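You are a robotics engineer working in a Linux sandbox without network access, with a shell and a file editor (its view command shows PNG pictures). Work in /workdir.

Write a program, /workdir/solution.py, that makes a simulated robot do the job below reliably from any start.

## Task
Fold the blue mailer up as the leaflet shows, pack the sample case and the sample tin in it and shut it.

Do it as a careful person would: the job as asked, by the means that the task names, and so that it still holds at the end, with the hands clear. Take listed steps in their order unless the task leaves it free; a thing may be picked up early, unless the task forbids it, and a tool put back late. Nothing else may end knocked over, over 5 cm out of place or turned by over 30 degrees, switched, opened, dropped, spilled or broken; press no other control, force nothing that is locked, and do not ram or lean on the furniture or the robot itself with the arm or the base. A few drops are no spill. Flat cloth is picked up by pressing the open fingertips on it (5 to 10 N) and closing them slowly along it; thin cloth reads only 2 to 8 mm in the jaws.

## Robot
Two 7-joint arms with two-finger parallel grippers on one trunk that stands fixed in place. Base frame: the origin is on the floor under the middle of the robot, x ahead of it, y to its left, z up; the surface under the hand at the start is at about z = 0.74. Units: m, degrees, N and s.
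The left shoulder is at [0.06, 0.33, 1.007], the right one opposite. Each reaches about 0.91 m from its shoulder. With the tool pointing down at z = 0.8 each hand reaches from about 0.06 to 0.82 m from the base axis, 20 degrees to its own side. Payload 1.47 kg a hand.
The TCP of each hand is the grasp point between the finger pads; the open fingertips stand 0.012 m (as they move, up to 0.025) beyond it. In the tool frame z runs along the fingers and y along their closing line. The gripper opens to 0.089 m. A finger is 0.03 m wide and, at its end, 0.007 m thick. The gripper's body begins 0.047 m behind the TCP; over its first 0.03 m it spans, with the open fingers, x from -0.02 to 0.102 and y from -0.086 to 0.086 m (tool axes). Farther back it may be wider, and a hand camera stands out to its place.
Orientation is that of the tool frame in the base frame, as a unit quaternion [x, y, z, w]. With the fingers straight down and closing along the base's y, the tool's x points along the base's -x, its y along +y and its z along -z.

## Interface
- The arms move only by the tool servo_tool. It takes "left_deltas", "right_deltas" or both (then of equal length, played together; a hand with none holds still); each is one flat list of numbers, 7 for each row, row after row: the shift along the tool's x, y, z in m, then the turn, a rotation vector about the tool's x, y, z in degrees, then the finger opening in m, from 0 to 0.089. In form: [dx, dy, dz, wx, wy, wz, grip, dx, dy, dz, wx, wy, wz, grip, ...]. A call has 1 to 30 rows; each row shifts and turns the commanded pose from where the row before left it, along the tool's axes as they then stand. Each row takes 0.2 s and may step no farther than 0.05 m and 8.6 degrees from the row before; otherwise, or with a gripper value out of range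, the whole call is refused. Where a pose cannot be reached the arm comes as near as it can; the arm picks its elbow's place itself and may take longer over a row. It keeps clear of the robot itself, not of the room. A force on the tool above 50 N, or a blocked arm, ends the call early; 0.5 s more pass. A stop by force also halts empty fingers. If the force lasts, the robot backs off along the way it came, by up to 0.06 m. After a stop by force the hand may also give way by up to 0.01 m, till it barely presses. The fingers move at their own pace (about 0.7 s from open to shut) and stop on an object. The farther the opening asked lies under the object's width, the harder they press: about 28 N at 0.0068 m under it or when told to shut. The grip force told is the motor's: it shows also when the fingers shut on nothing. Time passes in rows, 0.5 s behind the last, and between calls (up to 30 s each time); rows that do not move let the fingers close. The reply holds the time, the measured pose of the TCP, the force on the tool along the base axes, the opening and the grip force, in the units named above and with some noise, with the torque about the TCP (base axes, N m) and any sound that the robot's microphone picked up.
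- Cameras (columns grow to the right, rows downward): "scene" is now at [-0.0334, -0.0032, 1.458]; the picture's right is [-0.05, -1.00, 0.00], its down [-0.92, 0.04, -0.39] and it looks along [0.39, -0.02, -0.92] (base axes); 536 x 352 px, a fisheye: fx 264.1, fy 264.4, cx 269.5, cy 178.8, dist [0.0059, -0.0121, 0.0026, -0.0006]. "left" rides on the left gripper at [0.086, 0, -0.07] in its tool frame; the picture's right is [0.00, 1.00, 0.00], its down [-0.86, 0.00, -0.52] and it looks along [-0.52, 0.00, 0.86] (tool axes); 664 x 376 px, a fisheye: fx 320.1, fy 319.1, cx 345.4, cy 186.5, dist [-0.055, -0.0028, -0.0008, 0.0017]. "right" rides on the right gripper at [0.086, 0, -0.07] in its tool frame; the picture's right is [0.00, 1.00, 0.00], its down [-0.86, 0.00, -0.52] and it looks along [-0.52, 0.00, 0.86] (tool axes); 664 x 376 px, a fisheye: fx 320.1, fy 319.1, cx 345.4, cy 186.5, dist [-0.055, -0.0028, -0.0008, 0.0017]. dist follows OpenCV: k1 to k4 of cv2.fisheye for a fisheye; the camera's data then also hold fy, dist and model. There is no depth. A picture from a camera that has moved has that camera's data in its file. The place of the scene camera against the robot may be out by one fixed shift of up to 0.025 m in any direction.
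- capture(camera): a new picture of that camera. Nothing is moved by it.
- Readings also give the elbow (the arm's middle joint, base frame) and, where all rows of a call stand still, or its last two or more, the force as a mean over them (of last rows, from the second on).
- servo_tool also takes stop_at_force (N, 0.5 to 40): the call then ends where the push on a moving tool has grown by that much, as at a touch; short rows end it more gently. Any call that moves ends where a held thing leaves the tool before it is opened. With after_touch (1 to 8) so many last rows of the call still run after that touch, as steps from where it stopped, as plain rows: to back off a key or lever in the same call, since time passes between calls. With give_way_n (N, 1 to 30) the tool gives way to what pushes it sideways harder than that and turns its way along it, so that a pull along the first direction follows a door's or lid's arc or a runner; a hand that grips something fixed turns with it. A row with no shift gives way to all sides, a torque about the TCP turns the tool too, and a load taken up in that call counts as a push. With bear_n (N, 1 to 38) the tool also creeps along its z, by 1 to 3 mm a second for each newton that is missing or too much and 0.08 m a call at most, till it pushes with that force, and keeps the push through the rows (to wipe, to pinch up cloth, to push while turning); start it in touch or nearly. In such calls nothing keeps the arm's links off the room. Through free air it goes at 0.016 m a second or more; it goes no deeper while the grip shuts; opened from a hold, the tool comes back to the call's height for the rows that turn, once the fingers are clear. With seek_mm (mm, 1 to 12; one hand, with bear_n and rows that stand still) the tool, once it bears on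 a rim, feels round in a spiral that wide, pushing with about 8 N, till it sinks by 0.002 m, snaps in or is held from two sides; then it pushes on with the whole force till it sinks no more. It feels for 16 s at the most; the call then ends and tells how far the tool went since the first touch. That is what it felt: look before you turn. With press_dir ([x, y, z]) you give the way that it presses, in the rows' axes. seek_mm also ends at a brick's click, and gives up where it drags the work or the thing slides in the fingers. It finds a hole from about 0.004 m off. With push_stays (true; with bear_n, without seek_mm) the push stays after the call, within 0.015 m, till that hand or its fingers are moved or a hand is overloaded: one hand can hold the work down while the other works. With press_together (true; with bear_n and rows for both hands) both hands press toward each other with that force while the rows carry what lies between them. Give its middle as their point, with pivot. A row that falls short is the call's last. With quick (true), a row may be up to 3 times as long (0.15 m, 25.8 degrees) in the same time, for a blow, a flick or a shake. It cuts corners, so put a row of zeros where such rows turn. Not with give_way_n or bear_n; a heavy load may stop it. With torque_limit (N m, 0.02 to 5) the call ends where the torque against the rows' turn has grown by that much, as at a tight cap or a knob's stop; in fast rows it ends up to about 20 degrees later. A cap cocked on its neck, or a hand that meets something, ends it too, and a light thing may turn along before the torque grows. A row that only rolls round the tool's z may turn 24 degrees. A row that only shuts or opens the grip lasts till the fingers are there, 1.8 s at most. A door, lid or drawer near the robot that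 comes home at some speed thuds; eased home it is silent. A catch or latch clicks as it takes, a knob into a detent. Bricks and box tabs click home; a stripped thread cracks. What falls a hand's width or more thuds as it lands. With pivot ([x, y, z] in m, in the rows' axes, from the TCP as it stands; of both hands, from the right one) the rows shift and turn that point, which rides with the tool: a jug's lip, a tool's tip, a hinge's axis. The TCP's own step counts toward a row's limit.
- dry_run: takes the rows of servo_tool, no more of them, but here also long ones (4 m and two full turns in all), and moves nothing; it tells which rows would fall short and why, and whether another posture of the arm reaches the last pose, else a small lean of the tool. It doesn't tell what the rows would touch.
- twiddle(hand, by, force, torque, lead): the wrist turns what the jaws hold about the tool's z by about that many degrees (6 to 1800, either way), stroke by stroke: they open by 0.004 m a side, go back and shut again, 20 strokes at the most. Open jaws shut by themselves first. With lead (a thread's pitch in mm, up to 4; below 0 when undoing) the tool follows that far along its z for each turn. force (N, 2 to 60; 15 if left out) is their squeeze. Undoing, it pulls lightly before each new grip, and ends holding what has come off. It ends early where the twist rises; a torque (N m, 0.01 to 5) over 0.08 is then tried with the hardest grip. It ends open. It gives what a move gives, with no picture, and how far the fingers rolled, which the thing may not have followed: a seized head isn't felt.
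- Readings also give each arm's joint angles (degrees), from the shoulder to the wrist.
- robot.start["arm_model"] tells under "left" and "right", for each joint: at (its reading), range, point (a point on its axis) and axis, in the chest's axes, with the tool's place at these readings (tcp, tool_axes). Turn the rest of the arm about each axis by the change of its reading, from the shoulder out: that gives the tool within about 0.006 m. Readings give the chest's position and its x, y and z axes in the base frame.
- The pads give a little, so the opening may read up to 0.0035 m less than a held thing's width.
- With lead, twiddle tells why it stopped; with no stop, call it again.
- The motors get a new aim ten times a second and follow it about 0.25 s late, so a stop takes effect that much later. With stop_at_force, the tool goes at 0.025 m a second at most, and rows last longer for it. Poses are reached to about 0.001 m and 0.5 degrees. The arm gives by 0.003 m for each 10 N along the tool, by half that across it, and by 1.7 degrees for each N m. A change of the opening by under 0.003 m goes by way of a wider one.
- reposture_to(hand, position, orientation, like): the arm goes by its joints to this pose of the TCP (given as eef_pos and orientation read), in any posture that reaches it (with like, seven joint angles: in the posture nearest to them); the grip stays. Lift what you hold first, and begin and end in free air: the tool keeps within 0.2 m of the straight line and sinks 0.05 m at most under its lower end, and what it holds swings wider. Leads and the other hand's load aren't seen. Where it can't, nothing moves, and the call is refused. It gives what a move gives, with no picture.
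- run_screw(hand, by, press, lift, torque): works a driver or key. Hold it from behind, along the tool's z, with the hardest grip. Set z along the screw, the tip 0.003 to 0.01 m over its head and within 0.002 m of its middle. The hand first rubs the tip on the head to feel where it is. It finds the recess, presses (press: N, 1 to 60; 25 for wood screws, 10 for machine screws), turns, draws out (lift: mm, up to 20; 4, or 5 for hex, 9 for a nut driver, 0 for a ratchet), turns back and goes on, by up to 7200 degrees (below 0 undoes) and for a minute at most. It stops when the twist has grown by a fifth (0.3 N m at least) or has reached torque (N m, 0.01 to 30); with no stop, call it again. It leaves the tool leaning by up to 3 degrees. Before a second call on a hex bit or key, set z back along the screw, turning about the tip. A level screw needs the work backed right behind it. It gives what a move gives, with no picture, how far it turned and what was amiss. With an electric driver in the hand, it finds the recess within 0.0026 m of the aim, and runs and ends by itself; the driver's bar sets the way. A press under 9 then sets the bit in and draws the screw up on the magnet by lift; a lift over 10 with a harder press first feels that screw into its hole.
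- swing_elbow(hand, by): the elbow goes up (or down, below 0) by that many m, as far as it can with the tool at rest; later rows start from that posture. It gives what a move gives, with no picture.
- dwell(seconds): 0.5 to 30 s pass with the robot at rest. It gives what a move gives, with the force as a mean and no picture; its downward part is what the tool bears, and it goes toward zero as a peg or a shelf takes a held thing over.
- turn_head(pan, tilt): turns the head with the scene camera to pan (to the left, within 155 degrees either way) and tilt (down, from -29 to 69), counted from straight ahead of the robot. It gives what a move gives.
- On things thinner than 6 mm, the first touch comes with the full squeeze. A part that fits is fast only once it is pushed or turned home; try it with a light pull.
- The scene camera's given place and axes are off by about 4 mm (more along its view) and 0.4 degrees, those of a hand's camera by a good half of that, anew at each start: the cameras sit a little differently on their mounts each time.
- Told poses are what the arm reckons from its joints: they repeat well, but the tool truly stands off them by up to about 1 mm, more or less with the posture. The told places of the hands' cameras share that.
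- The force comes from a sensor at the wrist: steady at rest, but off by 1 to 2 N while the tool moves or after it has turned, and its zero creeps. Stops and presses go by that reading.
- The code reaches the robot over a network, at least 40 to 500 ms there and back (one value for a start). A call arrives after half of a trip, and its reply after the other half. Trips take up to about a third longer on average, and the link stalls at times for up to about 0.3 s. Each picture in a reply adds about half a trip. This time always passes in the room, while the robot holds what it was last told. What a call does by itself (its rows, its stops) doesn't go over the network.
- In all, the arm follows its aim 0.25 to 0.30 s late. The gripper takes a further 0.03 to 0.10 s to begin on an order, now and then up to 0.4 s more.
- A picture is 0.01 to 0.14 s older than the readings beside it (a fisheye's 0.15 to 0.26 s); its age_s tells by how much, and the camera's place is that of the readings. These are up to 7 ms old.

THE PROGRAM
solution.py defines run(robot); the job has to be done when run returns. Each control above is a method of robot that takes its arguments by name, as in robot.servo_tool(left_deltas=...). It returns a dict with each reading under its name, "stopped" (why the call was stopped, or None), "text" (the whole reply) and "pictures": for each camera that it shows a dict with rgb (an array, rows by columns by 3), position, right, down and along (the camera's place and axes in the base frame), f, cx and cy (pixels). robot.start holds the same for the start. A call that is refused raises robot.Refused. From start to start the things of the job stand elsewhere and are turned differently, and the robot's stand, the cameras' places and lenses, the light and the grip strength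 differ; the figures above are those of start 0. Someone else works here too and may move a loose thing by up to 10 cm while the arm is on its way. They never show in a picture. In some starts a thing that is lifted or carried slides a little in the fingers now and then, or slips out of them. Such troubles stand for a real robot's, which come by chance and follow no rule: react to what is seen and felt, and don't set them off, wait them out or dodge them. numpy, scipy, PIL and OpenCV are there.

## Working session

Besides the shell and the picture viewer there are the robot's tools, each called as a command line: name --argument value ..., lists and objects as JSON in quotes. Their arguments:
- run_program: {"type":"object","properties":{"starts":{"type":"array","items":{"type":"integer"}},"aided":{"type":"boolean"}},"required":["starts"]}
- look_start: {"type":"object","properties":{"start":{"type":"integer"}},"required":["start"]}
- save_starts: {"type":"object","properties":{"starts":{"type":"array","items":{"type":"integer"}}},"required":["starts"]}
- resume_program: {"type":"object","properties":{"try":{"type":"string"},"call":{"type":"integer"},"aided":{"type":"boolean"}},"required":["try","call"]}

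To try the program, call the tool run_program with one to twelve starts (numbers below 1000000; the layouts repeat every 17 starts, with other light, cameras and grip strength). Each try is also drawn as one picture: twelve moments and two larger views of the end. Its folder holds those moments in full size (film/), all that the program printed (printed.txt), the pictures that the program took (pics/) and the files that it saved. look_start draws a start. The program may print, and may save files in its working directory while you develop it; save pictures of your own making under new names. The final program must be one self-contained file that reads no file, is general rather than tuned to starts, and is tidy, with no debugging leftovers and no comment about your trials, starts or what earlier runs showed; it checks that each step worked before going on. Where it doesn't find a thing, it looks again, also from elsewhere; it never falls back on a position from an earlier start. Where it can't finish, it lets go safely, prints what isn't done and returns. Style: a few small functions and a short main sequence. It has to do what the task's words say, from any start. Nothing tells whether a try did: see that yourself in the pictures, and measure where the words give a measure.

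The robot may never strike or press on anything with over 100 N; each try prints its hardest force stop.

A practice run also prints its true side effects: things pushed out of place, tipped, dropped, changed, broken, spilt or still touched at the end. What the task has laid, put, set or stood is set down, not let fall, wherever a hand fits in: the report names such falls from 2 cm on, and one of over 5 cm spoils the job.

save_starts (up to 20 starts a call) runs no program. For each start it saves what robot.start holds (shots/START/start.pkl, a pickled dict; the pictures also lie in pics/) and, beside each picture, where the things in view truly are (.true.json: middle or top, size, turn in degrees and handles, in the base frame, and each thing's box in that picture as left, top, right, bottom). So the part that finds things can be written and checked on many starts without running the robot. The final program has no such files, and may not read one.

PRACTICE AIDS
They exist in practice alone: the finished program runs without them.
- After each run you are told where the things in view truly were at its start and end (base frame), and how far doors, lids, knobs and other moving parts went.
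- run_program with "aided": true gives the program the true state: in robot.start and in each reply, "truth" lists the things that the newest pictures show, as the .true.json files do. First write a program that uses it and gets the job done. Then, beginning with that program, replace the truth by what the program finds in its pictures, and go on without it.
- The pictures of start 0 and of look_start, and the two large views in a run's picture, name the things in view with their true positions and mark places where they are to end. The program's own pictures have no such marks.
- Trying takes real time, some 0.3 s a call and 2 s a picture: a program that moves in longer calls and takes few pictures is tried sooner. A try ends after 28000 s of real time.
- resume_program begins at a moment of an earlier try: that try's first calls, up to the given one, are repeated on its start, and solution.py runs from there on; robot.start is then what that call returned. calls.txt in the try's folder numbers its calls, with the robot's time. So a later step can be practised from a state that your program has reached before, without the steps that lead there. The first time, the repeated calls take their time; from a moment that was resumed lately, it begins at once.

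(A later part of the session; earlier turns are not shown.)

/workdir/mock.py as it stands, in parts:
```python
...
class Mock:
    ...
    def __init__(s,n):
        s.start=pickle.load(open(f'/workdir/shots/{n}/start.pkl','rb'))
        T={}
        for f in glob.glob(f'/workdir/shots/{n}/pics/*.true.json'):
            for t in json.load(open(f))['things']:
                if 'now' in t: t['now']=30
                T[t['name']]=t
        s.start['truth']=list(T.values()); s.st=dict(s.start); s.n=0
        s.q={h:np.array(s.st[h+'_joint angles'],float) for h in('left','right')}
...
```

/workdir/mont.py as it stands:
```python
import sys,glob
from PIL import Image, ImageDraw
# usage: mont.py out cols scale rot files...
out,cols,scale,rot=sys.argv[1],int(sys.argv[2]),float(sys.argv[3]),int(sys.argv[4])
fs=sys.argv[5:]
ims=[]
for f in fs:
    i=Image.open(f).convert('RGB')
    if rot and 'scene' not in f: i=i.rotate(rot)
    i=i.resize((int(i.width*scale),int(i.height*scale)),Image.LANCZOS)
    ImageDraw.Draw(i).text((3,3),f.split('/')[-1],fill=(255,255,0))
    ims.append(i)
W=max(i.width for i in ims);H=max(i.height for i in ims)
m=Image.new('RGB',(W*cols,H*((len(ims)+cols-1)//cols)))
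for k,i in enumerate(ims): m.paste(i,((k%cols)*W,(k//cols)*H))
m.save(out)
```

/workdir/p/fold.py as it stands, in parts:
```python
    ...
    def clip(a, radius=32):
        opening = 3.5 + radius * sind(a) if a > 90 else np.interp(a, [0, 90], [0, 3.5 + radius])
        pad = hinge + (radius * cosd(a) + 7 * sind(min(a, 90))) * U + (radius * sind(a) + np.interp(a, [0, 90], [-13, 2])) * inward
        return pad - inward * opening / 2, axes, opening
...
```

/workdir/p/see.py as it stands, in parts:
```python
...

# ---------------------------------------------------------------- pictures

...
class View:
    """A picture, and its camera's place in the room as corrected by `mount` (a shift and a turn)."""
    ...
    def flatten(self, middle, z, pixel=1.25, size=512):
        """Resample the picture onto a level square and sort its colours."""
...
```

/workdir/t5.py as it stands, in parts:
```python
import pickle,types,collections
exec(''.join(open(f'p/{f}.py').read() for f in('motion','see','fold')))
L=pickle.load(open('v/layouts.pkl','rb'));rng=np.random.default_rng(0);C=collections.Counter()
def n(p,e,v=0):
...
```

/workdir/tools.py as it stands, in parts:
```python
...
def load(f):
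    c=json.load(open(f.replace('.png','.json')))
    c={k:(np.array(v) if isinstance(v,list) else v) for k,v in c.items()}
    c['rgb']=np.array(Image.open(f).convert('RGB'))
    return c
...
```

```bash
cd /workdir && sed -n '/STEP 14 .* 0 #/,/STEP 14 .* 1 #/p' runs/034_start11/log.txt | cut -c1-150 | grep -v "stand_back"; sed -n '/STEP 14 .* 0 #/,/STEP 16 .* 0 #/p' runs/034_start0/log.txt | cut -c1-150 | grep -v "stand_back\|pin_"
```

```text
STEP 14 lock the right side wall 0 #302 t623
  pin_base:551 #303 t631 L 63,-1,126 F0,0,-0 g20 | -0,-1,0 
  pin_base:551 #304 t632 L 63,-2,21 F0,0,-0 g20 | -0,-1,-0 
  pin_base:552 #305 t634 L 63,-2,6 F0,0,-0 g20 | -0,-1,-0 lbe=88 
  press:243 #306 t635 L 63,-2,3 F2,-1,4 g20 | -0,-0,-0 lbe=86 
  press:243 #307 t636 L 62,-1,3 F2,-4,12 g21 | -0,-0,-0 
  press:243 #308 t638 L 59,-1,3 F-1,-2,18 g29 | -1,-0,-0 lbe=81 lfe=80 lo=30 
  press:243 #309 t638 L 61,-0,3 F0,-2,17 g21 | -0,-0,-0 
  press:243 #310 t639 L 61,-0,3 F1,-2,20 g21 | -0,-0,-0 
  press:243 #311 t640 L 61,-0,3 F1,-0,22 g21 | -0,-0,-0 
  press:243 #312 t641 L 61,-0,3 F1,-1,23 g21 | -0,-0,-0 
  roll_side:648 #315 t645 L 61,-0,3 F1,-1,24 g21 R 231,0,76 F1,1,-0 g0 | -0,-0,-0 
  roll_side:649 #316 t647 L 61,-0,3 F1,-1,23 g21 R 165,-0,70 F1,1,0 g0 | -0,-0,-0 ro=42 
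  roll_side:650 #317 t653 L 61,-0,3 F1,-1,23 g20 R 75,-1,27 F-1,1,1 g39 | -0,-0,-0 rbe=90 rfe=90 ro=90 rt=99 ri=45 
  roll_side:651 #318 t655 L 61,-0,3 F2,-1,23 g20 R 89,-1,28 F-0,1,4 g12 | -0,-0,-0 rt=70 ri=106 
  roll_side:652 #319 t658 L 61,-0,3 F1,-1,23 g20 R 89,-1,29 F-0,-0,5 g10 | -0,-0,-0 ri=109 
  roll_side:653 #320 t660 L 61,-0,3 F1,-1,23 g20 R 90,-1,90 F0,0,-0 g30 | -0,-0,-0 
  seat_tabs:658 #321 t661 L 61,-0,3 F1,-1,23 g20 R 87,9,92 F1,0,0 g0 | -0,-0,-0 
  seat_tabs:659 #322 t662 L 61,-0,3 F1,-1,23 g20 R 89,9,74 F1,0,0 g0 | -0,-0,-0 
  press:243 #323 t664 L 61,-0,3 F1,-1,23 g20 R 88,9,73 F1,-1,7 g0 | -0,-0,-0 
  press:243 #324 t665 L 61,-0,3 F1,-0,22 g20 R 87,9,72 F3,-5,16 g0 | -0,-0,-0 
  press:243 #325 t666 L 61,-0,3 F1,-0,22 g20 R 87,10,72 F2,-5,21 g0 | -0,-0,-0 
  press:243 #326 t667 L 61,-0,3 F1,-0,22 g20 R 87,10,72 F2,-2,24 g0 | -0,-0,-0 
  press:243 #327 t668 L 61,-0,3 F1,-0,22 g20 R 88,10,72 F2,-1,24 g0 | -0,-0,-0 
  press:243 #328 t668 L 61,-0,3 F1,-0,22 g20 R 88,9,72 F0,-1,25 g0 | -0,-0,-0 
  press:243 #329 t669 L 61,-0,3 F1,0,22 g20 R 88,9,72 F0,-0,27 g0 | -0,-0,-0 
  seat_tabs:661 #330 t673 L 61,-0,3 F1,0,22 g20 R 88,9,72 F0,-0,27 g0 | -0,-0,-0 
  seat_tabs:662 #331 t675 L 61,-0,3 F1,-1,23 g20 R 88,10,101 F1,0,-0 g0 | -0,-0,-0 
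  seat_tabs:658 #332 t676 L 61,-0,3 F1,-1,23 g20 R 89,-20,92 F0,1,-0 g0 | -0,-0,-0 
  seat_tabs:659 #333 t677 L 61,-0,3 F1,-1,23 g20 R 88,-20,75 F1,1,-0 g0 | -0,-0,-0 
  press:243 #334 t678 L 61,-0,3 F1,-0,23 g20 R 88,-19,73 F-1,-1,5 g0 | -0,-0,-0 
  press:243 #335 t680 L 61,-0,3 F1,-0,23 g20 R 87,-19,72 F3,-5,17 g0 | -0,0,-0 
  press:243 #336 t681 L 61,-0,3 F1,0,22 g20 R 87,-19,72 F3,-4,22 g0 | -0,0,-0 
  press:243 #337 t682 L 61,-0,3 F1,-0,22 g20 R 87,-19,72 F2,-2,22 g0 | -0,0,-0 
  press:243 #338 t682 L 61,-0,3 F1,0,22 g20 R 87,-19,73 F1,-1,24 g0 | -0,0,-0 
  press:243 #339 t683 L 61,-0,3 F1,-0,22 g20 R 87,-19,72 F1,-2,27 g0 | -0,0,-0 
  seat_tabs:661 #340 t687 L 61,0,3 F1,-0,22 g20 R 87,-19,72 F1,-2,27 g0 | -0,0,-0 
  seat_tabs:662 #341 t688 L 61,-0,3 F1,-1,23 g20 R 88,-20,101 F1,0,0 g0 | -0,0,-0 
  seat_tabs:658 #342 t689 L 61,-0,3 F1,-1,23 g20 R 88,29,92 F1,0,-0 g0 | -0,0,-0 
  seat_tabs:659 #343 t691 L 61,-0,3 F1,-0,23 g20 R 88,29,74 F1,0,-0 g0 | -0,0,-0 
  press:243 #344 t692 L 61,0,3 F1,-0,23 g20 R 87,30,73 F1,-1,4 g0 | -0,0,-0 
  press:243 #345 t693 L 61,0,3 F0,0,22 g20 R 87,30,73 F2,-3,14 g0 | -0,0,-0 
  press:243 #346 t694 L 61,0,3 F0,0,22 g20 R 87,30,72 F2,-4,20 g0 | -0,0,-0 
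  press:243 #347 t695 L 61,0,3 F0,0,22 g20 R 87,30,73 F2,-2,22 g0 | -0,0,-0 
  press:243 #348 t696 L 61,0,3 F1,0,22 g20 R 87,30,73 F1,-2,24 g0 | -0,0,-0 
  press:243 #349 t697 L 61,0,3 F0,0,22 g20 R 87,31,73 F1,-1,25 g0 | -0,0,-0 
  press:243 #350 t698 L 61,0,3 F0,0,22 g20 R 87,30,73 F-0,-0,25 g0 | -0,0,-0 
  press:243 #351 t698 L 61,0,3 F0,0,22 g20 R 87,30,73 F0,-1,27 g0 | -0,0,-0 
  seat_tabs:661 #352 t702 L 61,0,3 F0,0,22 g20 R 87,30,73 F0,-1,27 g0 | -0,0,-0 
  seat_tabs:662 #353 t703 L 61,0,3 F1,-0,23 g20 R 88,29,101 F1,0,0 g0 | -0,0,-0 
  elbow_up:267 #358 t717 |  
LOOK #362 -3,526,0 bad0.000 2s lo=31 rbe=90 rfe=90 ro=90 rt=90 ri=90 ERR -0.2,0.8,0.2 lbe+12 lfe+13 rt+20 ri-19
OVERRIDE
STEP 14 lock the right side wall 1 #362 t718
STEP 14 lock the right side wall 0 #324 t683
  press:243 #328 t696 L 61,0,3 F-0,-2,5 g20 | 0,6,-2 back=92 lfe=80 lo=40 
  press:243 #329 t697 L 61,1,3 F0,-1,10 g20 | 0,7,-2 lo=38 
  press:243 #330 t698 L 61,1,2 F1,-5,19 g21 | 0,7,-2 back=90 
  press:243 #331 t699 L 61,1,2 F1,-2,19 g21 | 0,7,-2 
  press:243 #332 t700 L 61,1,2 F1,-1,20 g21 | 0,7,-2 
  press:243 #333 t701 L 61,1,2 F0,-1,23 g21 | 0,7,-2 
  capture:450 #334 t702 L 61,1,2 F0,-1,23 g21 | 0,7,-2 lo=36 
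  roll_side:648 #336 t705 L 61,1,2 F0,-1,23 g21 R 230,-2,76 F-0,-1,1 g0 | 0,7,-2 
  roll_side:649 #337 t707 L 61,1,2 F0,-1,23 g21 R 164,-2,71 F-0,-2,1 g0 | 0,7,-2 ro=43 
  roll_side:650 #338 t714 L 61,1,2 F0,-1,22 g21 R 75,-1,28 F-0,-1,1 g40 | 0,7,-2 rbe=91 rfe=90 ro=90 rt=96 ri=49 
  roll_side:651 #339 t716 L 61,1,2 F1,-0,22 g21 R 87,-1,30 F-1,2,4 g14 | 0,7,-2 lfe=78 rt=69 ri=106 
  roll_side:652 #340 t720 L 61,2,2 F-0,0,20 g20 R 90,-1,30 F0,-0,6 g10 | 1,7,-2 lo=32 rt=71 ri=109 
  roll_side:653 #341 t721 L 60,2,2 F-0,0,21 g20 R 91,-2,91 F-0,-1,0 g30 | 1,7,-2 rt=74 ri=105 
  seat_tabs:658 #342 t722 L 61,2,2 F-0,-0,21 g20 R 88,8,93 F-0,-1,0 g0 | 1,7,-2 
  seat_tabs:659 #343 t724 L 61,2,2 F-0,-0,20 g20 R 88,8,75 F-1,-1,0 g0 | 1,7,-2 
  press:243 #344 t725 L 61,2,2 F-0,0,21 g20 R 87,8,72 F-0,-1,5 g0 | 1,7,-2 rt=80 ri=99 click, click
  press:243 #345 t727 L 61,2,2 F-0,0,20 g20 R 87,8,71 F0,-3,12 g0 | 1,7,-2 
  press:243 #346 t728 L 61,2,2 F-0,1,20 g20 R 86,8,71 F2,-4,20 g0 | 1,7,-2 rt=88 ri=92 
  press:243 #347 t729 L 61,2,2 F-0,1,20 g20 R 86,8,70 F2,-2,21 g0 | 1,7,-2 rt=92 ri=88 
  press:243 #348 t730 L 61,2,2 F-0,1,20 g20 R 86,8,70 F2,-3,24 g0 | 1,7,-2 rt=94 ri=86 
  press:243 #349 t731 L 61,2,2 F-0,0,20 g20 R 86,8,70 F1,-0,26 g0 | 1,7,-2 
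  seat_tabs:661 #350 t734 L 61,2,2 F-0,1,20 g20 R 86,8,70 F1,-0,26 g0 | 1,7,-2 
  seat_tabs:662 #351 t736 L 61,2,2 F-0,-0,20 g20 R 88,8,101 F-0,-1,1 g0 | 1,7,-2 
  elbow_up:267 #354 t746 |  
LOOK #358 0,527,-5 bad0.000 2s lo=30 rbe=91 rfe=90 ro=88 rt=90 ri=90 ERR -1.4,-1.5,-0.3 lfe+16 li+5 ri+4
STEP 15 lock the left side wall 0 #358 t748
  press:243 #361 t757 R 89,1,66 F1,-4,8 g0 | 1,1,0 
  press:243 #362 t758 R 88,1,66 F2,-4,14 g0 | 1,1,0 
  press:243 #363 t759 R 88,1,66 F2,-2,15 g0 | 1,1,0 
  press:243 #364 t760 R 88,1,66 F1,0,17 g0 | 1,1,0 
  press:243 #365 t761 R 88,1,66 F2,-3,20 g0 | 1,1,0 
  roll_side:648 #368 t765 L 231,1,75 F-0,-1,-0 g0 R 88,1,66 F2,-3,20 g0 | 1,1,0 
  roll_side:649 #369 t768 L 165,1,70 F0,-1,-0 g0 R 88,1,66 F2,-3,20 g0 | 1,1,0 lfe=80 lo=42 
  roll_side:650 #370 t775 L 75,1,26 F-1,-0,1 g43 R 88,1,66 F2,-2,19 g0 | 1,1,0 lfe=90 lo=90 lt=96 li=47 
  roll_side:651 #371 t776 L 90,1,28 F-1,1,3 g10 R 87,1,66 F1,-2,19 g0 | 1,2,0 lbe=90 lt=69 li=109 
  roll_side:652 #372 t780 L 90,1,28 F-1,0,4 g9 R 87,1,66 F1,-1,19 g0 | 1,2,0 lt=72 li=108 
  roll_side:653 #373 t782 L 90,1,90 F-0,0,-0 g30 R 87,1,66 F1,-0,18 g0 | 1,2,0 lt=74 li=105 
  seat_tabs:658 #374 t784 L 88,11,91 F0,0,-0 g0 R 87,1,66 F1,-1,19 g0 | 1,2,0 
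  seat_tabs:659 #375 t785 L 88,11,74 F-0,0,0 g0 R 87,1,66 F1,-1,19 g0 | 1,2,0 
  press:243 #376 t787 L 87,11,72 F-1,-2,5 g0 R 87,1,66 F1,-1,18 g0 | 1,2,0 lt=81 li=98 click, click
  press:243 #377 t788 L 87,11,71 F1,-4,14 g0 R 88,1,66 F1,-0,18 g0 | 1,2,0 
  press:243 #378 t789 L 86,11,71 F1,-5,19 g0 R 88,1,66 F1,-0,18 g0 | 1,2,0 lt=88 li=93 
  press:243 #379 t790 L 86,11,70 F1,-2,21 g0 R 88,1,66 F1,-0,18 g0 | 1,2,0 lt=92 li=89 
  press:243 #380 t791 L 86,11,70 F1,-1,24 g0 R 88,1,66 F1,-0,18 g0 | 1,2,0 lt=94 li=86 
  press:243 #381 t792 L 86,11,70 F1,-2,26 g0 R 88,1,66 F1,-1,18 g0 | 1,2,0 
  seat_tabs:661 #382 t796 L 86,11,70 F1,-2,26 g0 R 88,1,66 F1,-1,18 g0 | 1,2,0 
  seat_tabs:662 #383 t797 L 88,10,100 F0,-0,-0 g0 R 87,1,66 F1,-1,19 g0 | 1,2,0 
  elbow_up:267 #385 t803 |  
LOOK #389 2,525,-5 bad0.000 2s lbe=90 lfe=96 lo=90 lt=90 li=90 ERR -1.1,0.1,-0.2 lfe+7 li+4 ri+4
STEP 16 fold in the left wing 0 #389 t804
```

```bash
cd /workdir && grep -n "def roll_side" -A32 p_030/fold.py; grep -n "roll\|seat\|press_top" runs/030_start11/log.txt | head
```

```text
97:def roll_side(arms, hand):
98-    def outer(u, z, tilt, opening):
99-        axes = turn(U, 20 * (1 - tilt / 70)) @ lean(U, tilt, V)
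100-        return np.array([u, 0, z]) - axes[:, 1] * opening / 2, axes, opening
101-    arms.go(hand, outer(235, 120, 55, 0), outer(230, 75, 55, 0))
102-    arms.go(hand, outer(165, 70, 55, 0), step=12); show(arms, 'start', hand)
103-    arms.go(hand, *[outer(*w) for w in ((135, 80, 55, 0), (115, 65, 50, 30), (105, 52, 45, 50), (101, 50, 35, 50), (95, 50, 0, 50), (95, 35, 0, 48), (95, 26, 0, 40))], step=6); show(arms, 'roll', hand)
104-    arms.go(hand, *[outer(95, 26, 0, g) for g in (34, 28, 22, 16, 12, 8)]); show(arms, 'pinch', hand)
105-    arms.wait(3); show(arms, 'pinch', hand)
106-    arms.go(hand, outer(105, 26, 0, 30), outer(105, 90, 0, 30), step=20); show(arms, 'open', hand)
107-    axes = lean(-V, 20, V)
108-    arms.go(hand, ([88, 10, 92], axes, 0), [88, 10, 74], step=5)
109-    arms.press(hand, 28); show(arms, 'pressed', hand); arms.wait(3); show(arms, 'pressed', hand)
110-    arms.go(hand, [88, 10, 100]); show(arms, 'side', hand)
111-
112-
113-def hold_side(arms, hand):
114-    """Pin the box down by the outer corner of a finished side wall, clear of the lid's way."""
115-    arms.go(hand, ([102, 0, 110], lean(U, 25, U), 0), [102, 0, 75])
116-    arms.go(hand, [102, 0, 65], step=5)
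117-    arms.press(hand, 20); show(arms, 'hold side', hand)
118-
119-
120-def crease_tuck(arms, hand):
121-    def grip(back, ahead, opening=6, depth=5):
122-        axes = lean(-V, ahead, U)
123-        return [15, 54, 64.6] + 104.6 * (UP * cosd(back) + V * sind(back)) - depth * axes[:, 2], axes, opening
124-    arms.go(hand, ([170, 60, 260], upright(U), WIDE), grip(8, 0, WIDE, 85), grip(8, 0, WIDE)); show(arms, 'over tuck', hand)
125-    arms.go(hand, grip(8, 0)); show(arms, 'gripped', hand)
126-    arms.go(hand, *[grip(8 + 62 * part, 48 * part) for part in np.linspace(0, 1, 20)]); show(arms, 'bent', hand)
127-    arms.wait(3)
128-    arms.go(hand, *[grip(70 - 30 * part, 48 - 28 * part) for part in np.linspace(0, 1, 8)]); show(arms, 'eased', hand)
129-    arms.go(hand, grip(40, 20, 40), grip(40, 20, 40, 80)); show(arms, 'tuck', hand)
```

```bash
cd /workdir && sed -n '/STEP 12 .* 0 #/,/STEP 14 .* 0 #/p' runs/034_start0/log.txt | cut -c1-150 | grep -v "stand_back\|press:"; grep -A4 "STEP 14 .* 0 #" runs/034_start0/log.txt;  grep -A9 "STEP 14 .* 0 #" runs/034_start5/log.txt
```

```text
STEP 12 raise the left side wall 0 #244 t507
  pin_base:551 #245 t516 R 54,1,99 F2,1,0 g20 | 1,1,0 
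  pin_base:551 #246 t518 R 55,2,20 F2,0,1 g20 | 1,1,0 
  pin_base:552 #247 t519 R 55,1,5 F2,0,0 g20 | 1,1,0 
  lift_side:634 #256 t530 L 198,7,24 F0,-0,0 g70 R 56,1,3 F2,-2,23 g20 | 1,1,0 
  lift_side:635 #257 t532 L 179,6,13 F-0,0,0 g70 R 56,1,3 F1,-2,23 g20 | 1,1,0 
  lift_side:636 #258 t537 L 153,6,66 F-0,-0,-0 g70 R 56,1,3 F1,-2,23 g20 | 1,1,0 
  lift_side:637 #259 t540 L 199,6,49 F0,-0,-0 g86 R 56,1,3 F2,-1,23 g20 | 1,1,0 
  lift_side:638 #260 t542 L 170,6,49 F0,-1,0 g86 R 56,1,3 F2,-1,23 g20 | 1,1,0 
  lift_side:639 #261 t546 L 49,5,154 F0,-0,-0 g86 R 56,2,3 F1,-2,23 g20 | 1,1,0 
  lift_side:640 #262 t550 L 49,5,154 F0,-0,-0 g86 R 56,2,3 F2,-2,23 g20 | 1,1,0 
  lift_side:641 #263 t553 L 195,6,154 F-0,-0,-0 g86 R 56,2,3 F2,-2,23 g20 | 1,1,0 
  elbow_up:267 #268 t566 |  
LOOK #272 3,525,-4 bad0.000 1s lo=-4 li=8 ERR -1.0,-1.2,0.1 lfe+7 lo-4 li+8 rbe+6 rfe+20
OVERRIDE
STEP 12 raise the left side wall 1 #272 t568
  pin_base:551 #273 t577 R 55,0,100 F2,-0,1 g20 | -0,-0,-0 
  pin_base:551 #274 t578 R 55,1,21 F2,0,1 g20 | -0,-0,0 
  pin_base:552 #275 t580 R 55,-0,6 F2,0,1 g20 | -0,-0,0 
  lift_side:634 #283 t589 L 200,1,11 F0,0,1 g70 R 55,0,3 F2,-2,22 g21 | -0,0,0 
  lift_side:635 #284 t592 L 189,1,2 F9,-1,5 g72 R 55,0,3 F3,-2,21 g21 | -0,0,0 
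  lift_side:636 #285 t596 L 159,1,55 F6,-1,6 g71 R 56,0,3 F3,-2,22 g21 | 0,0,0 lt=11 li=48 
  lift_side:637 #286 t599 L 202,-0,36 F0,-1,-0 g86 R 56,0,3 F3,-2,21 g21 | 0,0,0 lt=-1 li=19 
  lift_side:638 #287 t601 L 172,0,36 F0,-0,-0 g86 R 56,0,3 F2,-2,22 g21 | 0,0,0 
  lift_side:639 #288 t606 L 51,-0,142 F0,-1,0 g87 R 56,1,3 F3,-2,22 g21 | 0,0,0 lo=80 lt=7 li=34 
  lift_side:640 #289 t610 L 52,0,142 F1,-1,0 g87 R 56,1,3 F3,-2,22 g21 | 0,0,0 
  lift_side:641 #290 t612 L 197,-0,141 F-0,-0,-0 g86 R 56,1,3 F3,-2,22 g21 | 0,1,-0 lt=1 li=21 
  elbow_up:267 #293 t623 |  
LOOK #297 4,525,-4 bad0.000 2s lo=41 li=25 ERR -0.9,-1.4,0.0 lt-4 li+4
STEP 13 raise the right side wall 0 #297 t624
  pin_base:551 #298 t634 L 55,-0,127 F-1,-0,0 g20 | 1,1,-0 
  pin_base:551 #299 t635 L 55,0,21 F-0,-0,-0 g20 | 1,1,-0 
  pin_base:552 #300 t636 L 55,-0,6 F-1,-0,0 g20 | 1,1,-0 
  lift_side:634 #310 t647 L 55,1,2 F0,-1,22 g20 R 201,-0,11 F-0,-0,1 g70 | 1,1,-0 
  lift_side:635 #311 t650 L 55,1,2 F0,0,21 g20 R 189,1,3 F8,0,6 g72 | 1,1,-0 
  lift_side:636 #312 t655 L 55,1,2 F1,-0,22 g20 R 161,0,55 F6,-3,8 g72 | 0,1,-0 rt=10 ri=47 
  lift_side:637 #313 t658 L 55,1,2 F0,-1,22 g20 R 204,-1,36 F-1,-1,1 g89 | 0,1,-0 rt=-0 ri=19 
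  lift_side:638 #314 t660 L 55,1,2 F0,-1,22 g20 R 174,-1,36 F0,-1,1 g89 | 0,1,-0 
  lift_side:639 #315 t664 L 55,1,2 F0,-1,21 g20 R 53,-1,141 F1,-0,2 g89 | 1,1,-0 front=85 lfe=90 ro=78 rt=8 ri=35 
  lift_side:640 #316 t668 L 55,1,2 F0,-1,22 g20 R 53,-1,141 F-0,-1,2 g89 | 1,1,-0 
  lift_side:641 #317 t671 L 55,1,2 F0,-1,22 g20 R 198,0,141 F0,-1,1 g89 | 1,1,-0 rt=1 ri=21 
  elbow_up:267 #320 t682 |  
LOOK #324 3,524,-4 bad0.000 2s front=86 ro=40 ri=22 ERR -1.0,-1.3,0.1 lfe+5 li+6 rfe-12
STEP 14 lock the right side wall 0 #324 t683
STEP 14 lock the right side wall 0 #324 t683
  pin_base:551 #325 t692 L 63,-0,127 F-0,0,0 g20 | 1,1,0 back=85 
  pin_base:551 #326 t694 L 62,0,21 F-0,-0,0 g20 | 1,3,-1 
  pin_base:552 #327 t695 L 62,0,6 F-1,-1,2 g20 | 0,5,-2 back=89 lfe=84 
  press:243 #328 t696 L 61,0,3 F-0,-2,5 g20 | 0,6,-2 back=92 lfe=80 lo=40 
STEP 14 lock the right side wall 0 #299 t615
  pin_base:551 #300 t624 L 61,0,101 F1,1,0 g20 | -1,-0,-0 
  pin_base:551 #301 t626 L 61,0,22 F0,0,0 g20 | -1,-0,-0 
  pin_base:552 #302 t627 L 61,0,7 F1,1,0 g20 | -1,-0,-0 
  press:243 #303 t628 L 61,1,3 F-1,0,3 g20 | -1,-0,-0 lbe=89 lfe=89 
  press:243 #304 t630 L 60,1,3 F2,-4,11 g20 | -1,0,-0 
  press:243 #305 t631 L 60,1,3 F1,-2,15 g20 | -1,1,-0 
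  press:243 #306 t632 L 60,1,3 F2,-3,19 g20 | -1,1,-0 
  press:243 #307 t633 L 60,1,3 F1,-2,20 g20 | -1,1,-0 
  press:243 #308 t634 L 60,1,3 F1,-1,21 g21 | -1,1,-0 lfe=87 
```

```bash
cd /workdir && sed -n '/STEP 16 .* 0 #/,/STEP 18 .* 1 #/p' runs/034_start0/log.txt | cut -c1-150 | grep -v "stand_back.*| *$\|press:\|held thing"; ls runs/034_start0/pics | tail -50 | tr '\n' ' '
```

```text
STEP 16 fold in the left wing 0 #389 t804
  pin_base:551 #390 t814 R 20,-17,101 F2,-0,1 g20 | 1,0,0 
  pin_base:551 #391 t815 R 20,-17,23 F2,0,1 g20 | 1,0,0 
  pin_base:552 #392 t816 R 19,-17,8 F2,-0,1 g20 | 1,0,0 
  fold_flap_in:622 #400 t829 L 107,135,127 F-0,0,-0 g0 R 20,-17,5 F2,-2,22 g20 | 1,0,0 
  fold_flap_in:624 #401 t832 L 113,50,126 F2,1,-2 g14 R 20,-17,5 F3,-2,22 g20 | 1,0,0 lw=36 
  fold_flap_in:624 #402 t835 L 83,39,127 F1,0,0 g35 R 20,-17,5 F3,-2,22 g20 | 1,0,1 lid=3 lw=101 
  fold_flap_in:624 #403 t837 L 60,51,128 F-1,1,-0 g9 R 20,-17,6 F3,-0,3 g20 | 0,-0,1 lid=-2 lw=167 
  fold_flap_in:624 #404 t838 L 61,51,128 F-1,0,-1 g9 R 20,-17,6 F2,1,3 g20 | -1,-0,1 
  fold_flap_in:624 #405 t839 L 59,51,125 F2,1,1 g9 R 20,-17,6 F3,0,3 g20 | -1,-0,1 
  fold_flap_in:625 #406 t845 L 59,51,125 F1,1,0 g9 R 20,-17,6 F3,0,3 g20 | -0,-0,1 
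  fold_flap_in:626 #407 t848 L 155,38,144 F-0,-0,-0 g32 R 20,-17,6 F2,-0,3 g20 | -4,-1,3 lw=100 
LOOK #413 -2,524,-2 bad0.004 2s lid=-4 lw=95 ERR 0.1,-0.1,-0.4 lfe+7 lw-5 ri+4
STEP 17 fold in the right wing 0 #413 t858
  pin_base:551 #414 t867 L 20,-18,128 F-0,0,0 g20 | -0,0,0 lid=-7 
  pin_base:551 #415 t868 L 21,-17,23 F-0,0,0 g20 | -0,0,0 
  pin_base:552 #416 t869 L 21,-17,8 F-0,1,0 g20 | -0,0,0 
  fold_flap_in:622 #424 t882 L 19,-16,4 F1,-2,21 g21 R 105,138,138 F1,-1,1 g0 | -0,0,0 
  fold_flap_in:624 #425 t886 L 19,-16,4 F2,-2,22 g21 R 110,53,139 F2,0,0 g14 | 0,0,0 lid=1 rw=31 
  fold_flap_in:624 #426 t888 L 19,-16,4 F2,-3,22 g21 R 83,44,140 F8,1,2 g36 | -0,0,0 back=91 lid=20 rw=44 
  fold_flap_in:624 #427 t891 L 19,-16,4 F2,-2,22 g20 R 55,55,139 F0,0,1 g10 | -0,0,0 lid=13 rw=20 
  fold_flap_in:625 #428 t897 L 19,-16,4 F2,-2,22 g20 R 55,55,139 F0,0,1 g10 | -0,0,0 
  fold_flap_in:626 #429 t901 L 18,-17,4 F0,-2,21 g20 R 152,42,158 F1,-1,0 g31 | 2,-1,-1 lid=4 
  elbow_up:267 #434 t913 |  
LOOK #438 -0,520,-4 bad0.028 2s lid=5 rw=180 ERR 0.6,-2.1,-1.3 tuck-5 lfe+7 lw-5 rw+160
OVERRIDE
STEP 17 fold in the right wing 1 #438 t914
  pin_base:551 #439 t923 L 20,-18,128 F-0,-0,0 g20 | 0,-0,-0 
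  pin_base:551 #440 t925 L 20,-17,23 F0,0,1 g20 | 0,0,-0 
  pin_base:552 #441 t926 L 20,-18,8 F-0,0,0 g20 | 0,0,-0 
  fold_flap_in:622 #450 t939 L 19,-17,4 F1,-2,22 g20 R 108,134,125 F2,-1,1 g0 | 1,0,-0 
  fold_flap_in:624 #451 t942 L 19,-17,4 F1,-2,21 g20 R 113,49,125 F2,0,1 g14 | 1,0,-0 rw=27 
  fold_flap_in:624 #452 t945 L 19,-17,4 F1,-2,21 g20 R 85,39,126 F8,0,1 g35 | 1,0,0 lid=20 rw=52 
  fold_flap_in:624 #453 t947 L 20,-17,4 F1,-1,22 g20 R 58,52,126 F1,0,2 g8 | 0,1,0 rw=24 
  fold_flap_in:625 #454 t953 L 20,-17,4 F1,-2,21 g20 R 58,52,125 F1,0,2 g8 | 0,1,0 
  fold_flap_in:626 #455 t956 L 18,-20,4 F1,-4,22 g20 R 155,38,145 F1,-1,0 g32 | 4,-4,-4 lid=4 
LOOK #461 2,516,-7 bad0.008 2s lid=7 rw=22 ERR -0.6,-1.2,0.4 lid+4
STEP 17 fold in the right wing 2 #461 t965
  pin_base:551 #462 t975 L 20,-18,154 F-0,-0,0 g20 | 1,1,-0 
  pin_base:551 #463 t977 L 20,-18,24 F-1,0,0 g20 | 1,1,-0 
  pin_base:552 #464 t978 L 21,-18,8 F-0,0,0 g20 | 1,1,-0 
  fold_flap_in:622 #473 t991 L 20,-18,4 F1,0,22 g20 R 107,135,125 F1,-1,1 g0 | 1,1,-0 
  fold_flap_in:624 #474 t994 L 20,-18,4 F0,0,22 g20 R 112,50,125 F2,-0,1 g15 | 1,1,-0 rw=30 
  fold_flap_in:624 #475 t996 L 20,-18,4 F1,0,22 g20 R 83,40,126 F6,-1,2 g36 | 1,1,-0 lid=10 rw=114 
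  fold_flap_in:624 #476 t999 L 20,-18,4 F1,0,22 g20 R 58,53,125 F2,-1,2 g11 | 1,1,-0 lid=-4 rw=164 
  fold_flap_in:625 #477 t1005 L 20,-18,4 F1,0,22 g20 R 58,53,125 F0,-1,1 g7 | 1,1,-0 lid=-2 rw=172 
  fold_flap_in:626 #478 t1008 L 20,-18,4 F1,-0,22 g20 R 155,39,146 F1,-0,1 g31 | 1,1,-0 rw=102 
  elbow_up:267 #481 t1017 |  
  elbow_up:267 #482 t1018 |  
LOOK #486 1,514,-6 bad0.014 2s lid=2 lw=97 rw=98 ERR -0.4,-1.8,0.4 lid+4 rw-4
STEP 18 fold the tuck flap 0 #486 t1020
  crease_tuck:672 #487 t1028 R 0,69,173 F1,-0,1 g89 | 0,2,-0 
  crease_tuck:673 #488 t1030 R 0,68,173 F1,-0,1 g5 | 0,4,-0 tilt4 
  crease_tuck:674 #489 t1034 R -0,149,109 F-0,1,8 g6 | 4,36,-0 tilt89 front=87 lid=75 tuck=54 
  crease_tuck:675 #490 t1038 R -0,149,109 F-0,1,8 g6 | 4,36,-0 tilt89 
  crease_tuck:676 #491 t1041 R 0,119,150 F0,-0,1 g5 | 2,15,-0 tilt51 lid=42 tuck=29 
  crease_tuck:677 #492 t1042 | 15,120,-1 tilt133 
  elbow_up:267 #494 t1047 |  
LOOK #498 11,619,-5 bad0.311 2s back=135 front=92 lid=-123 tuck=105 lbe=101 lfe=104 lw=78 lo=107 rbe=102 rfe=101 rw=65 ro=102 ERR 3.1,53.7,1.5 back+43
OVERRIDE
STEP 18 fold the tuck flap 1 #498 t1048
439_scene.json 439_scene.png 451_left.json 451_left.png 452_right.json 452_right.png 453_scene.json 453_scene.png 463_scene.json 463_scene.png 476_left.json 476_left.png 477_right.json 477_right.png 478_scene.json 478_scene.png 489_scene.json 489_scene.png 499_left.json 499_left.png 500_right.json 500_right.png 501_scene.json 501_scene.png 512_scene.json 512_scene.png 524_left.json 524_left.png 525_right.json 525_right.png 526_scene.json 526_scene.png 536_left.json 536_left.png 537_right.json 537_right.png 538_scene.json 538_scene.png 548_left.json 548_left.png 549_right.json 549_right.png 550_scene.json 550_scene.png 559_left.json 559_left.png 560_right.json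 560_right.png 561_scene.json 561_scene.png 
```

```bash
cd /workdir && grep -n "held thing" runs/034_start0/log.txt runs/034_start11/log.txt runs/034_start5/log.txt | grep -v stand_back | cut -c1-120; grep -n "back=\|front=" runs/034_start0/log.txt | sed -n '14,40p' | cut -c1-160; ls runs/034_start0/pics | grep png | sed -n '50,90p' | tr '\n' ' '; grep -n -i "tuck\|hold side\|gripped\|bent\|eased" runs/030_start11/log.txt | cut -c1-250 | head
```

```text
runs/034_start0/log.txt:157:! 189 fold_flap_in stopped in row 7 (right hand): the held thing left the tool; the commande
runs/034_start0/log.txt:343:! 403 fold_flap_in stopped in row 7 (left hand): the held thing left the tool; the commanded
105:  crease_front_wall:610 #128 t264 L 44,28,4 F1,-0,21 g51 R 65,-8,22 F0,0,10 g0 | 2,3,1 front=156 lfe=-61 rfe=-61 
106:  crease_front_wall:611 #129 t267 L 44,28,4 F1,-1,22 g51 R 140,-25,151 F-0,-0,0 g0 | 2,3,1 front=93 lfe=-33 rfe=-33 
112:LOOK #137 1,500,-0 bad0.000 2s front=93 lfe=-32 rfe=-19 ERR -1.4,-1.4,-0.1 rfe+15
122:  pin_base:551 #149 t312 L 55,2,127 F-0,-0,-0 g20 | 1,1,0 back=87 
136:  fold_flap_in:624 #165 t337 L 55,2,2 F1,-1,23 g21 R 67,-49,25 F1,-0,0 g15 | 1,2,0 front=86 rfe=158 
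141:LOOK #173 -1,528,0 bad0.000 1s front=85 rfe=97 ERR -0.6,-0.7,0.1 rfe+4
154:  fold_flap_in:624 #187 t384 L 55,2,2 F2,-1,22 g20 R 120,50,23 F2,1,-0 g13 | 1,2,-0 back=93 rbe=38 
156:  fold_flap_in:624 #189 t388 L 55,1,3 F-0,-1,2 g19 R 66,46,24 F1,-0,0 g16 | -0,-1,-1 back=90 rbe=156 
159:  fold_flap_in:624 #191 t390 L 55,1,3 F-0,0,2 g19 R 68,48,23 F0,-0,0 g16 | 0,-1,-1 back=87 
174:  fold_flap_in:622 #210 t433 L 116,-100,39 F7,-7,7 g0 R 56,2,3 F3,-1,20 g20 | 2,3,-1 back=85 front=88 lfe=-48 
175:  fold_flap_in:624 #211 t436 L 118,-44,37 F0,-1,-1 g13 R 57,3,3 F4,-1,22 g20 | 2,4,-1 front=92 lfe=32 
177:  fold_flap_in:624 #213 t440 L 65,-42,38 F2,0,-1 g14 R 57,3,3 F4,-0,22 g20 | 2,4,-2 front=90 lfe=159 
182:LOOK #221 1,528,-3 bad0.000 1s front=90 lfe=97 ERR -1.1,-0.7,-0.1 lfe+5 rfe+7
194:  fold_flap_in:624 #234 t485 L 118,56,39 F0,1,-0 g13 R 55,1,3 F1,-1,23 g21 | 1,1,-0 back=92 lbe=28 
196:  fold_flap_in:624 #236 t489 L 64,54,38 F1,0,-0 g15 R 55,1,3 F1,-1,23 g21 | 1,1,-0 back=85 lbe=159 
198:  fold_flap_in:626 #238 t498 L 160,44,58 F-0,-0,-0 g32 R 55,1,3 F2,-2,23 g21 | 1,1,-0 back=87 lbe=93 
265:  lift_side:639 #315 t664 L 55,1,2 F0,-1,21 g20 R 53,-1,141 F1,-0,2 g89 | 1,1,-0 front=85 lfe=90 ro=78 rt=8 ri=35 
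271:LOOK #324 3,524,-4 bad0.000 2s front=86 ro=40 ri=22 ERR -1.0,-1.3,0.1 lfe+5 li+6 rfe-12
273:  pin_base:551 #325 t692 L 63,-0,127 F-0,0,0 g20 | 1,1,0 back=85 
275:  pin_base:552 #327 t695 L 62,0,6 F-1,-1,2 g20 | 0,5,-2 back=89 lfe=84 
276:  press:243 #328 t696 L 61,0,3 F-0,-2,5 g20 | 0,6,-2 back=92 lfe=80 lo=40 
278:  press:243 #330 t698 L 61,1,2 F1,-5,19 g21 | 0,7,-2 back=90 
362:  fold_flap_in:624 #426 t888 L 19,-16,4 F2,-3,22 g21 R 83,44,140 F8,1,2 g36 | -0,0,0 back=91 lid=20 rw=44 
417:  crease_tuck:674 #489 t1034 R -0,149,109 F-0,1,8 g6 | 4,36,-0 tilt89 front=87 lid=75 tuck=54 
423:LOOK #498 11,619,-5 bad0.311 2s back=135 front=92 lid=-123 tuck=105 lbe=101 lfe=104 lw=78 lo=107 rbe=102 rfe=101 rw=65 ro=102 ERR 3.1,53.7,1.5 back+43 front
434:LOOK #510 14,647,-6 bad0.194 2s back=157 lid=-115 tuck=138 lbe=107 lw=76 rbe=110 rw=75 ERR 8.3,90.3,0.3 back+66 lid-157 tuck+109 lbe+18 lw-24 lo+4 rbe+19 rw
444:LOOK #521 14,647,-6 bad0.188 2s back=159 lid=-114 tuck=154 lbe=112 lw=77 lo=95 rbe=111 rw=69 ERR 8.1,90.5,0.4 back+68 lid-157 tuck+126 lbe+22 lw-23 lo+5 rbe
253_left.png 254_right.png 255_scene.png 266_scene.png 277_left.png 278_right.png 279_scene.png 290_scene.png 306_left.png 307_right.png 308_scene.png 318_scene.png 332_left.png 333_right.png 334_scene.png 346_scene.png 360_left.png 361_right.png 362_scene.png 373_scene.png 395_left.png 396_right.png 397_scene.png 406_scene.png 427_left.png 428_right.png 429_scene.png 439_scene.png 451_left.png 452_right.png 453_scene.png 463_scene.png 476_left.png 477_right.png 478_scene.png 489_scene.png 499_left.png 500_right.png 501_scene.png 512_scene.png 524_left.png 8:hold side #20 t532 L 103,2,61 F0,-2,18 g0 | 0,0,0 tilt1
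16:over tuck #31 t566 R 14,69,175 F1,0,0 g89 | 1,0,0
17:gripped #32 t569 R 15,69,174 F1,0,0 g7 | 1,1,0 l=-4
19:bent #33 t574 R 16,150,107 F1,1,4 g3 | 1,0,0 tilt1 l=-65 tf=116
20:eased #35 t580 R 15,120,150 F0,0,0 g3 | 2,-1,0 l=-39 tf=60
21:tuck #36 t581 | 2,-1,0 l=-37
32:hold side #72 t656 L 103,0,61 F0,0,18 g0 | 0,0,0
38:tuck #80 t678 R -1,-16,150 F0,0,0 g55 | 0,0,0
39:tuck #81 t680 R -1,-23,127 F0,-1,1 g50 | 0,0,0 l=43 tf=79
40:tuck #82 t682 R -1,-20,109 F0,-2,1 g50 | 0,0,0 l=48 tf=98
```

```bash
cd /workdir && sed -n 8,22p runs/030_start11/log.txt | cut -c1-160; python3 mont.py /tmp/m.png 2 1 0 runs/034_start0/pics/{332_left,333_right,334_scene,346_scene}.png; sed -n 164,183p runs/034_start0/log.txt | cut -c1-150
```

```text
hold side #20 t532 L 103,2,61 F0,-2,18 g0 | 0,0,0 tilt1
clip #22 t541 R 113,50,125 F1,2,0 g14 | 0,0,0 tilt1 l=3 rlw=34
clip #23 t543 R 83,39,126 F3,1,0 g34 | 0,0,0 tilt3 l=9 rlw=87
   ! stopped in row 7 (right hand): the held thing left the tool; the commanded pose is now the measured one
clip #26 t548 R 59,52,126 F3,1,1 g10 | 0,0,0 tilt4 l=1 rlw=161
held #27 t553 R 58,51,125 F3,1,1 g10 | -1,0,0 tilt3
flap #28 t556 R 155,38,144 F1,0,0 g31 | -1,-2,-2 l=-1 rlw=95
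RESUME #29 t556 L 105,2,60 F0,0,0 g0 R 155,44,144 F1,0,0 g31 | 0,0,0
over tuck #31 t566 R 14,69,175 F1,0,0 g89 | 1,0,0
gripped #32 t569 R 15,69,174 F1,0,0 g7 | 1,1,0 l=-4
   JOINTS 33 right [ 73.  41. -50. 112. -39.  -1. 171.]
bent #33 t574 R 16,150,107 F1,1,4 g3 | 1,0,0 tilt1 l=-65 tf=116
eased #35 t580 R 15,120,150 F0,0,0 g3 | 2,-1,0 l=-39 tf=60
tuck #36 t581 | 2,-1,0 l=-37
RESUME #37 t581 L 106,2,60 F0,0,0 g0 | 0,0,0
LOOK #199 -1,526,-2 bad0.000 1s rbe=91 ERR -0.2,-1.3,0.1 lfe+4 rfe+4
STEP 10 fold in the left front ear 0 #199 t409
  pin_base:551 #200 t418 R 55,0,100 F2,1,1 g20 | 0,1,-0 
  pin_base:551 #201 t420 R 55,1,21 F2,0,1 g20 | 0,1,-0 
  pin_base:552 #202 t421 R 54,1,6 F2,0,1 g20 | 0,1,-0 
  press:243 #203 t422 R 55,1,4 F3,0,6 g20 | 0,1,-0 
  press:243 #204 t423 R 55,1,3 F3,-4,14 g20 | 0,1,-0 
  press:243 #205 t425 R 55,1,3 F3,-4,18 g20 | 0,1,-0 
  press:243 #206 t426 R 55,1,3 F1,-1,18 g20 | 0,1,-0 
  press:243 #207 t426 R 55,1,3 F2,-2,22 g20 | 0,1,-0 
  fold_flap_in:622 #210 t433 L 116,-100,39 F7,-7,7 g0 R 56,2,3 F3,-1,20 g20 | 2,3,-1 back=85 front=88 lfe=-48 
  fold_flap_in:624 #211 t436 L 118,-44,37 F0,-1,-1 g13 R 57,3,3 F4,-1,22 g20 | 2,4,-1 front=92 lfe=32 
  fold_flap_in:624 #212 t438 L 91,-32,38 F1,0,0 g35 R 57,3,3 F4,-0,21 g20 | 2,4,-1 lfe=98 
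  fold_flap_in:624 #213 t440 L 65,-42,38 F2,0,-1 g14 R 57,3,3 F4,-0,22 g20 | 2,4,-2 front=90 lfe=159 
  fold_flap_in:625 #214 t445 L 65,-42,38 F-1,-1,1 g14 R 57,3,3 F4,-0,21 g20 | 2,4,-2 
  fold_flap_in:626 #215 t449 L 160,-32,58 F-0,0,-0 g32 R 57,3,3 F4,-0,22 g21 | 2,4,-2 lfe=92 
  stand_back:543 #216 t455 |  rfe=90 
  stand_back:543 #217 t456 |  
LOOK #221 1,528,-3 bad0.000 1s front=90 lfe=97 ERR -1.1,-0.7,-0.1 lfe+5 rfe+7
STEP 11 fold in the left back ear 0 #221 t458
```

View /tmp/m.png

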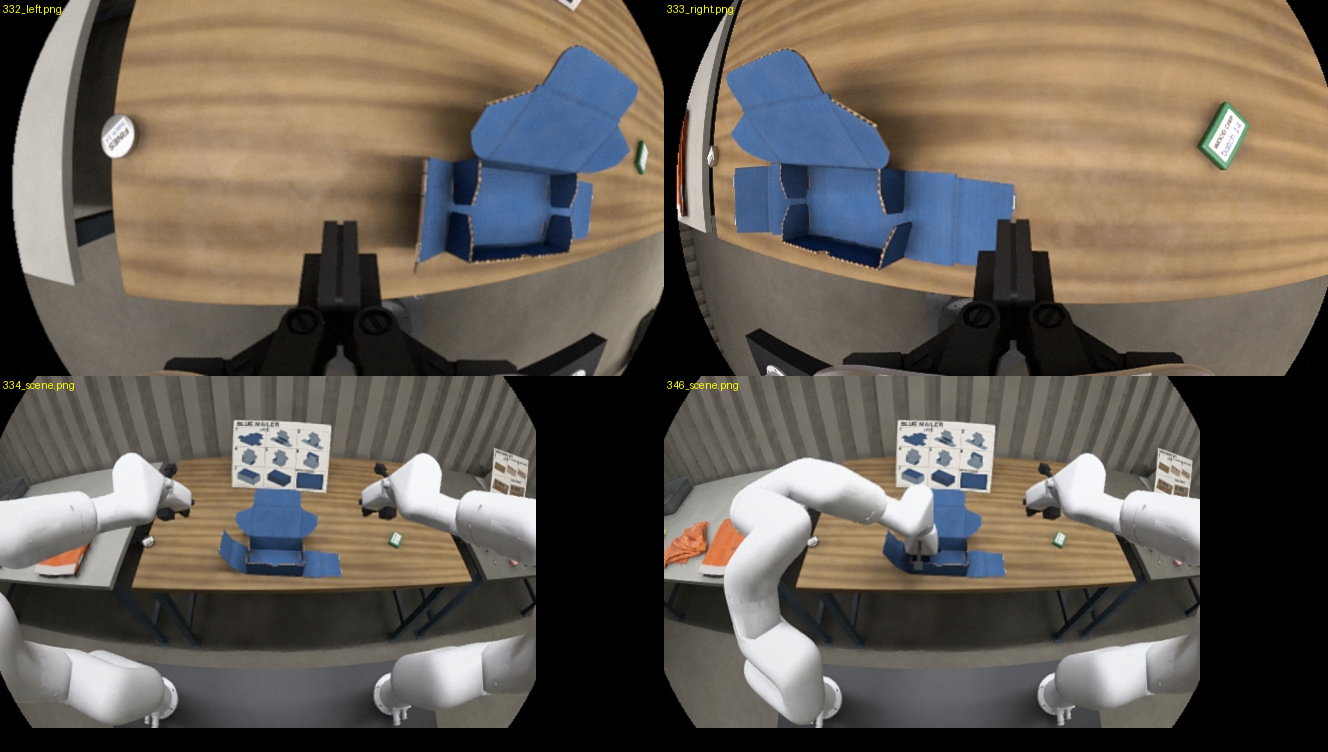

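```bash
cd /workdir && cat > t6.py <<'E'
import pickle,numpy as np,cv2
G={};exec(''.join(open(f'p/{f}.py').read() for f in('motion','see','fold','job')),G);globals().update(G)
L=pickle.load(open('v/layouts.pkl','rb'));out=[]
for n in range(17):
    s=pickle.load(open(f'shots/{n}/start.pkl','rb'))
    v=View('scene',s['pictures']['scene'],np.zeros(6)).flatten((0,600),0,5,400)
    im=np.uint8(np.clip(v.rgb,0,255))[120:300].copy()
    for u in(-500,-400,400,500): cv2.line(im,(200+u//5,0),(200+u//5,179),(255,0,0))
    im=im[::-1].copy();cv2.putText(im,str(n),(5,15),0,.5,(255,255,0));out.append(im)
out.append(out[0]*0)
cv2.imwrite('/tmp/m.png',np.vstack([np.hstack(out[i:i+3]) for i in range(0,18,3)])[...,::-1])
E
python3 t6.py
```

```text
(no output)
```

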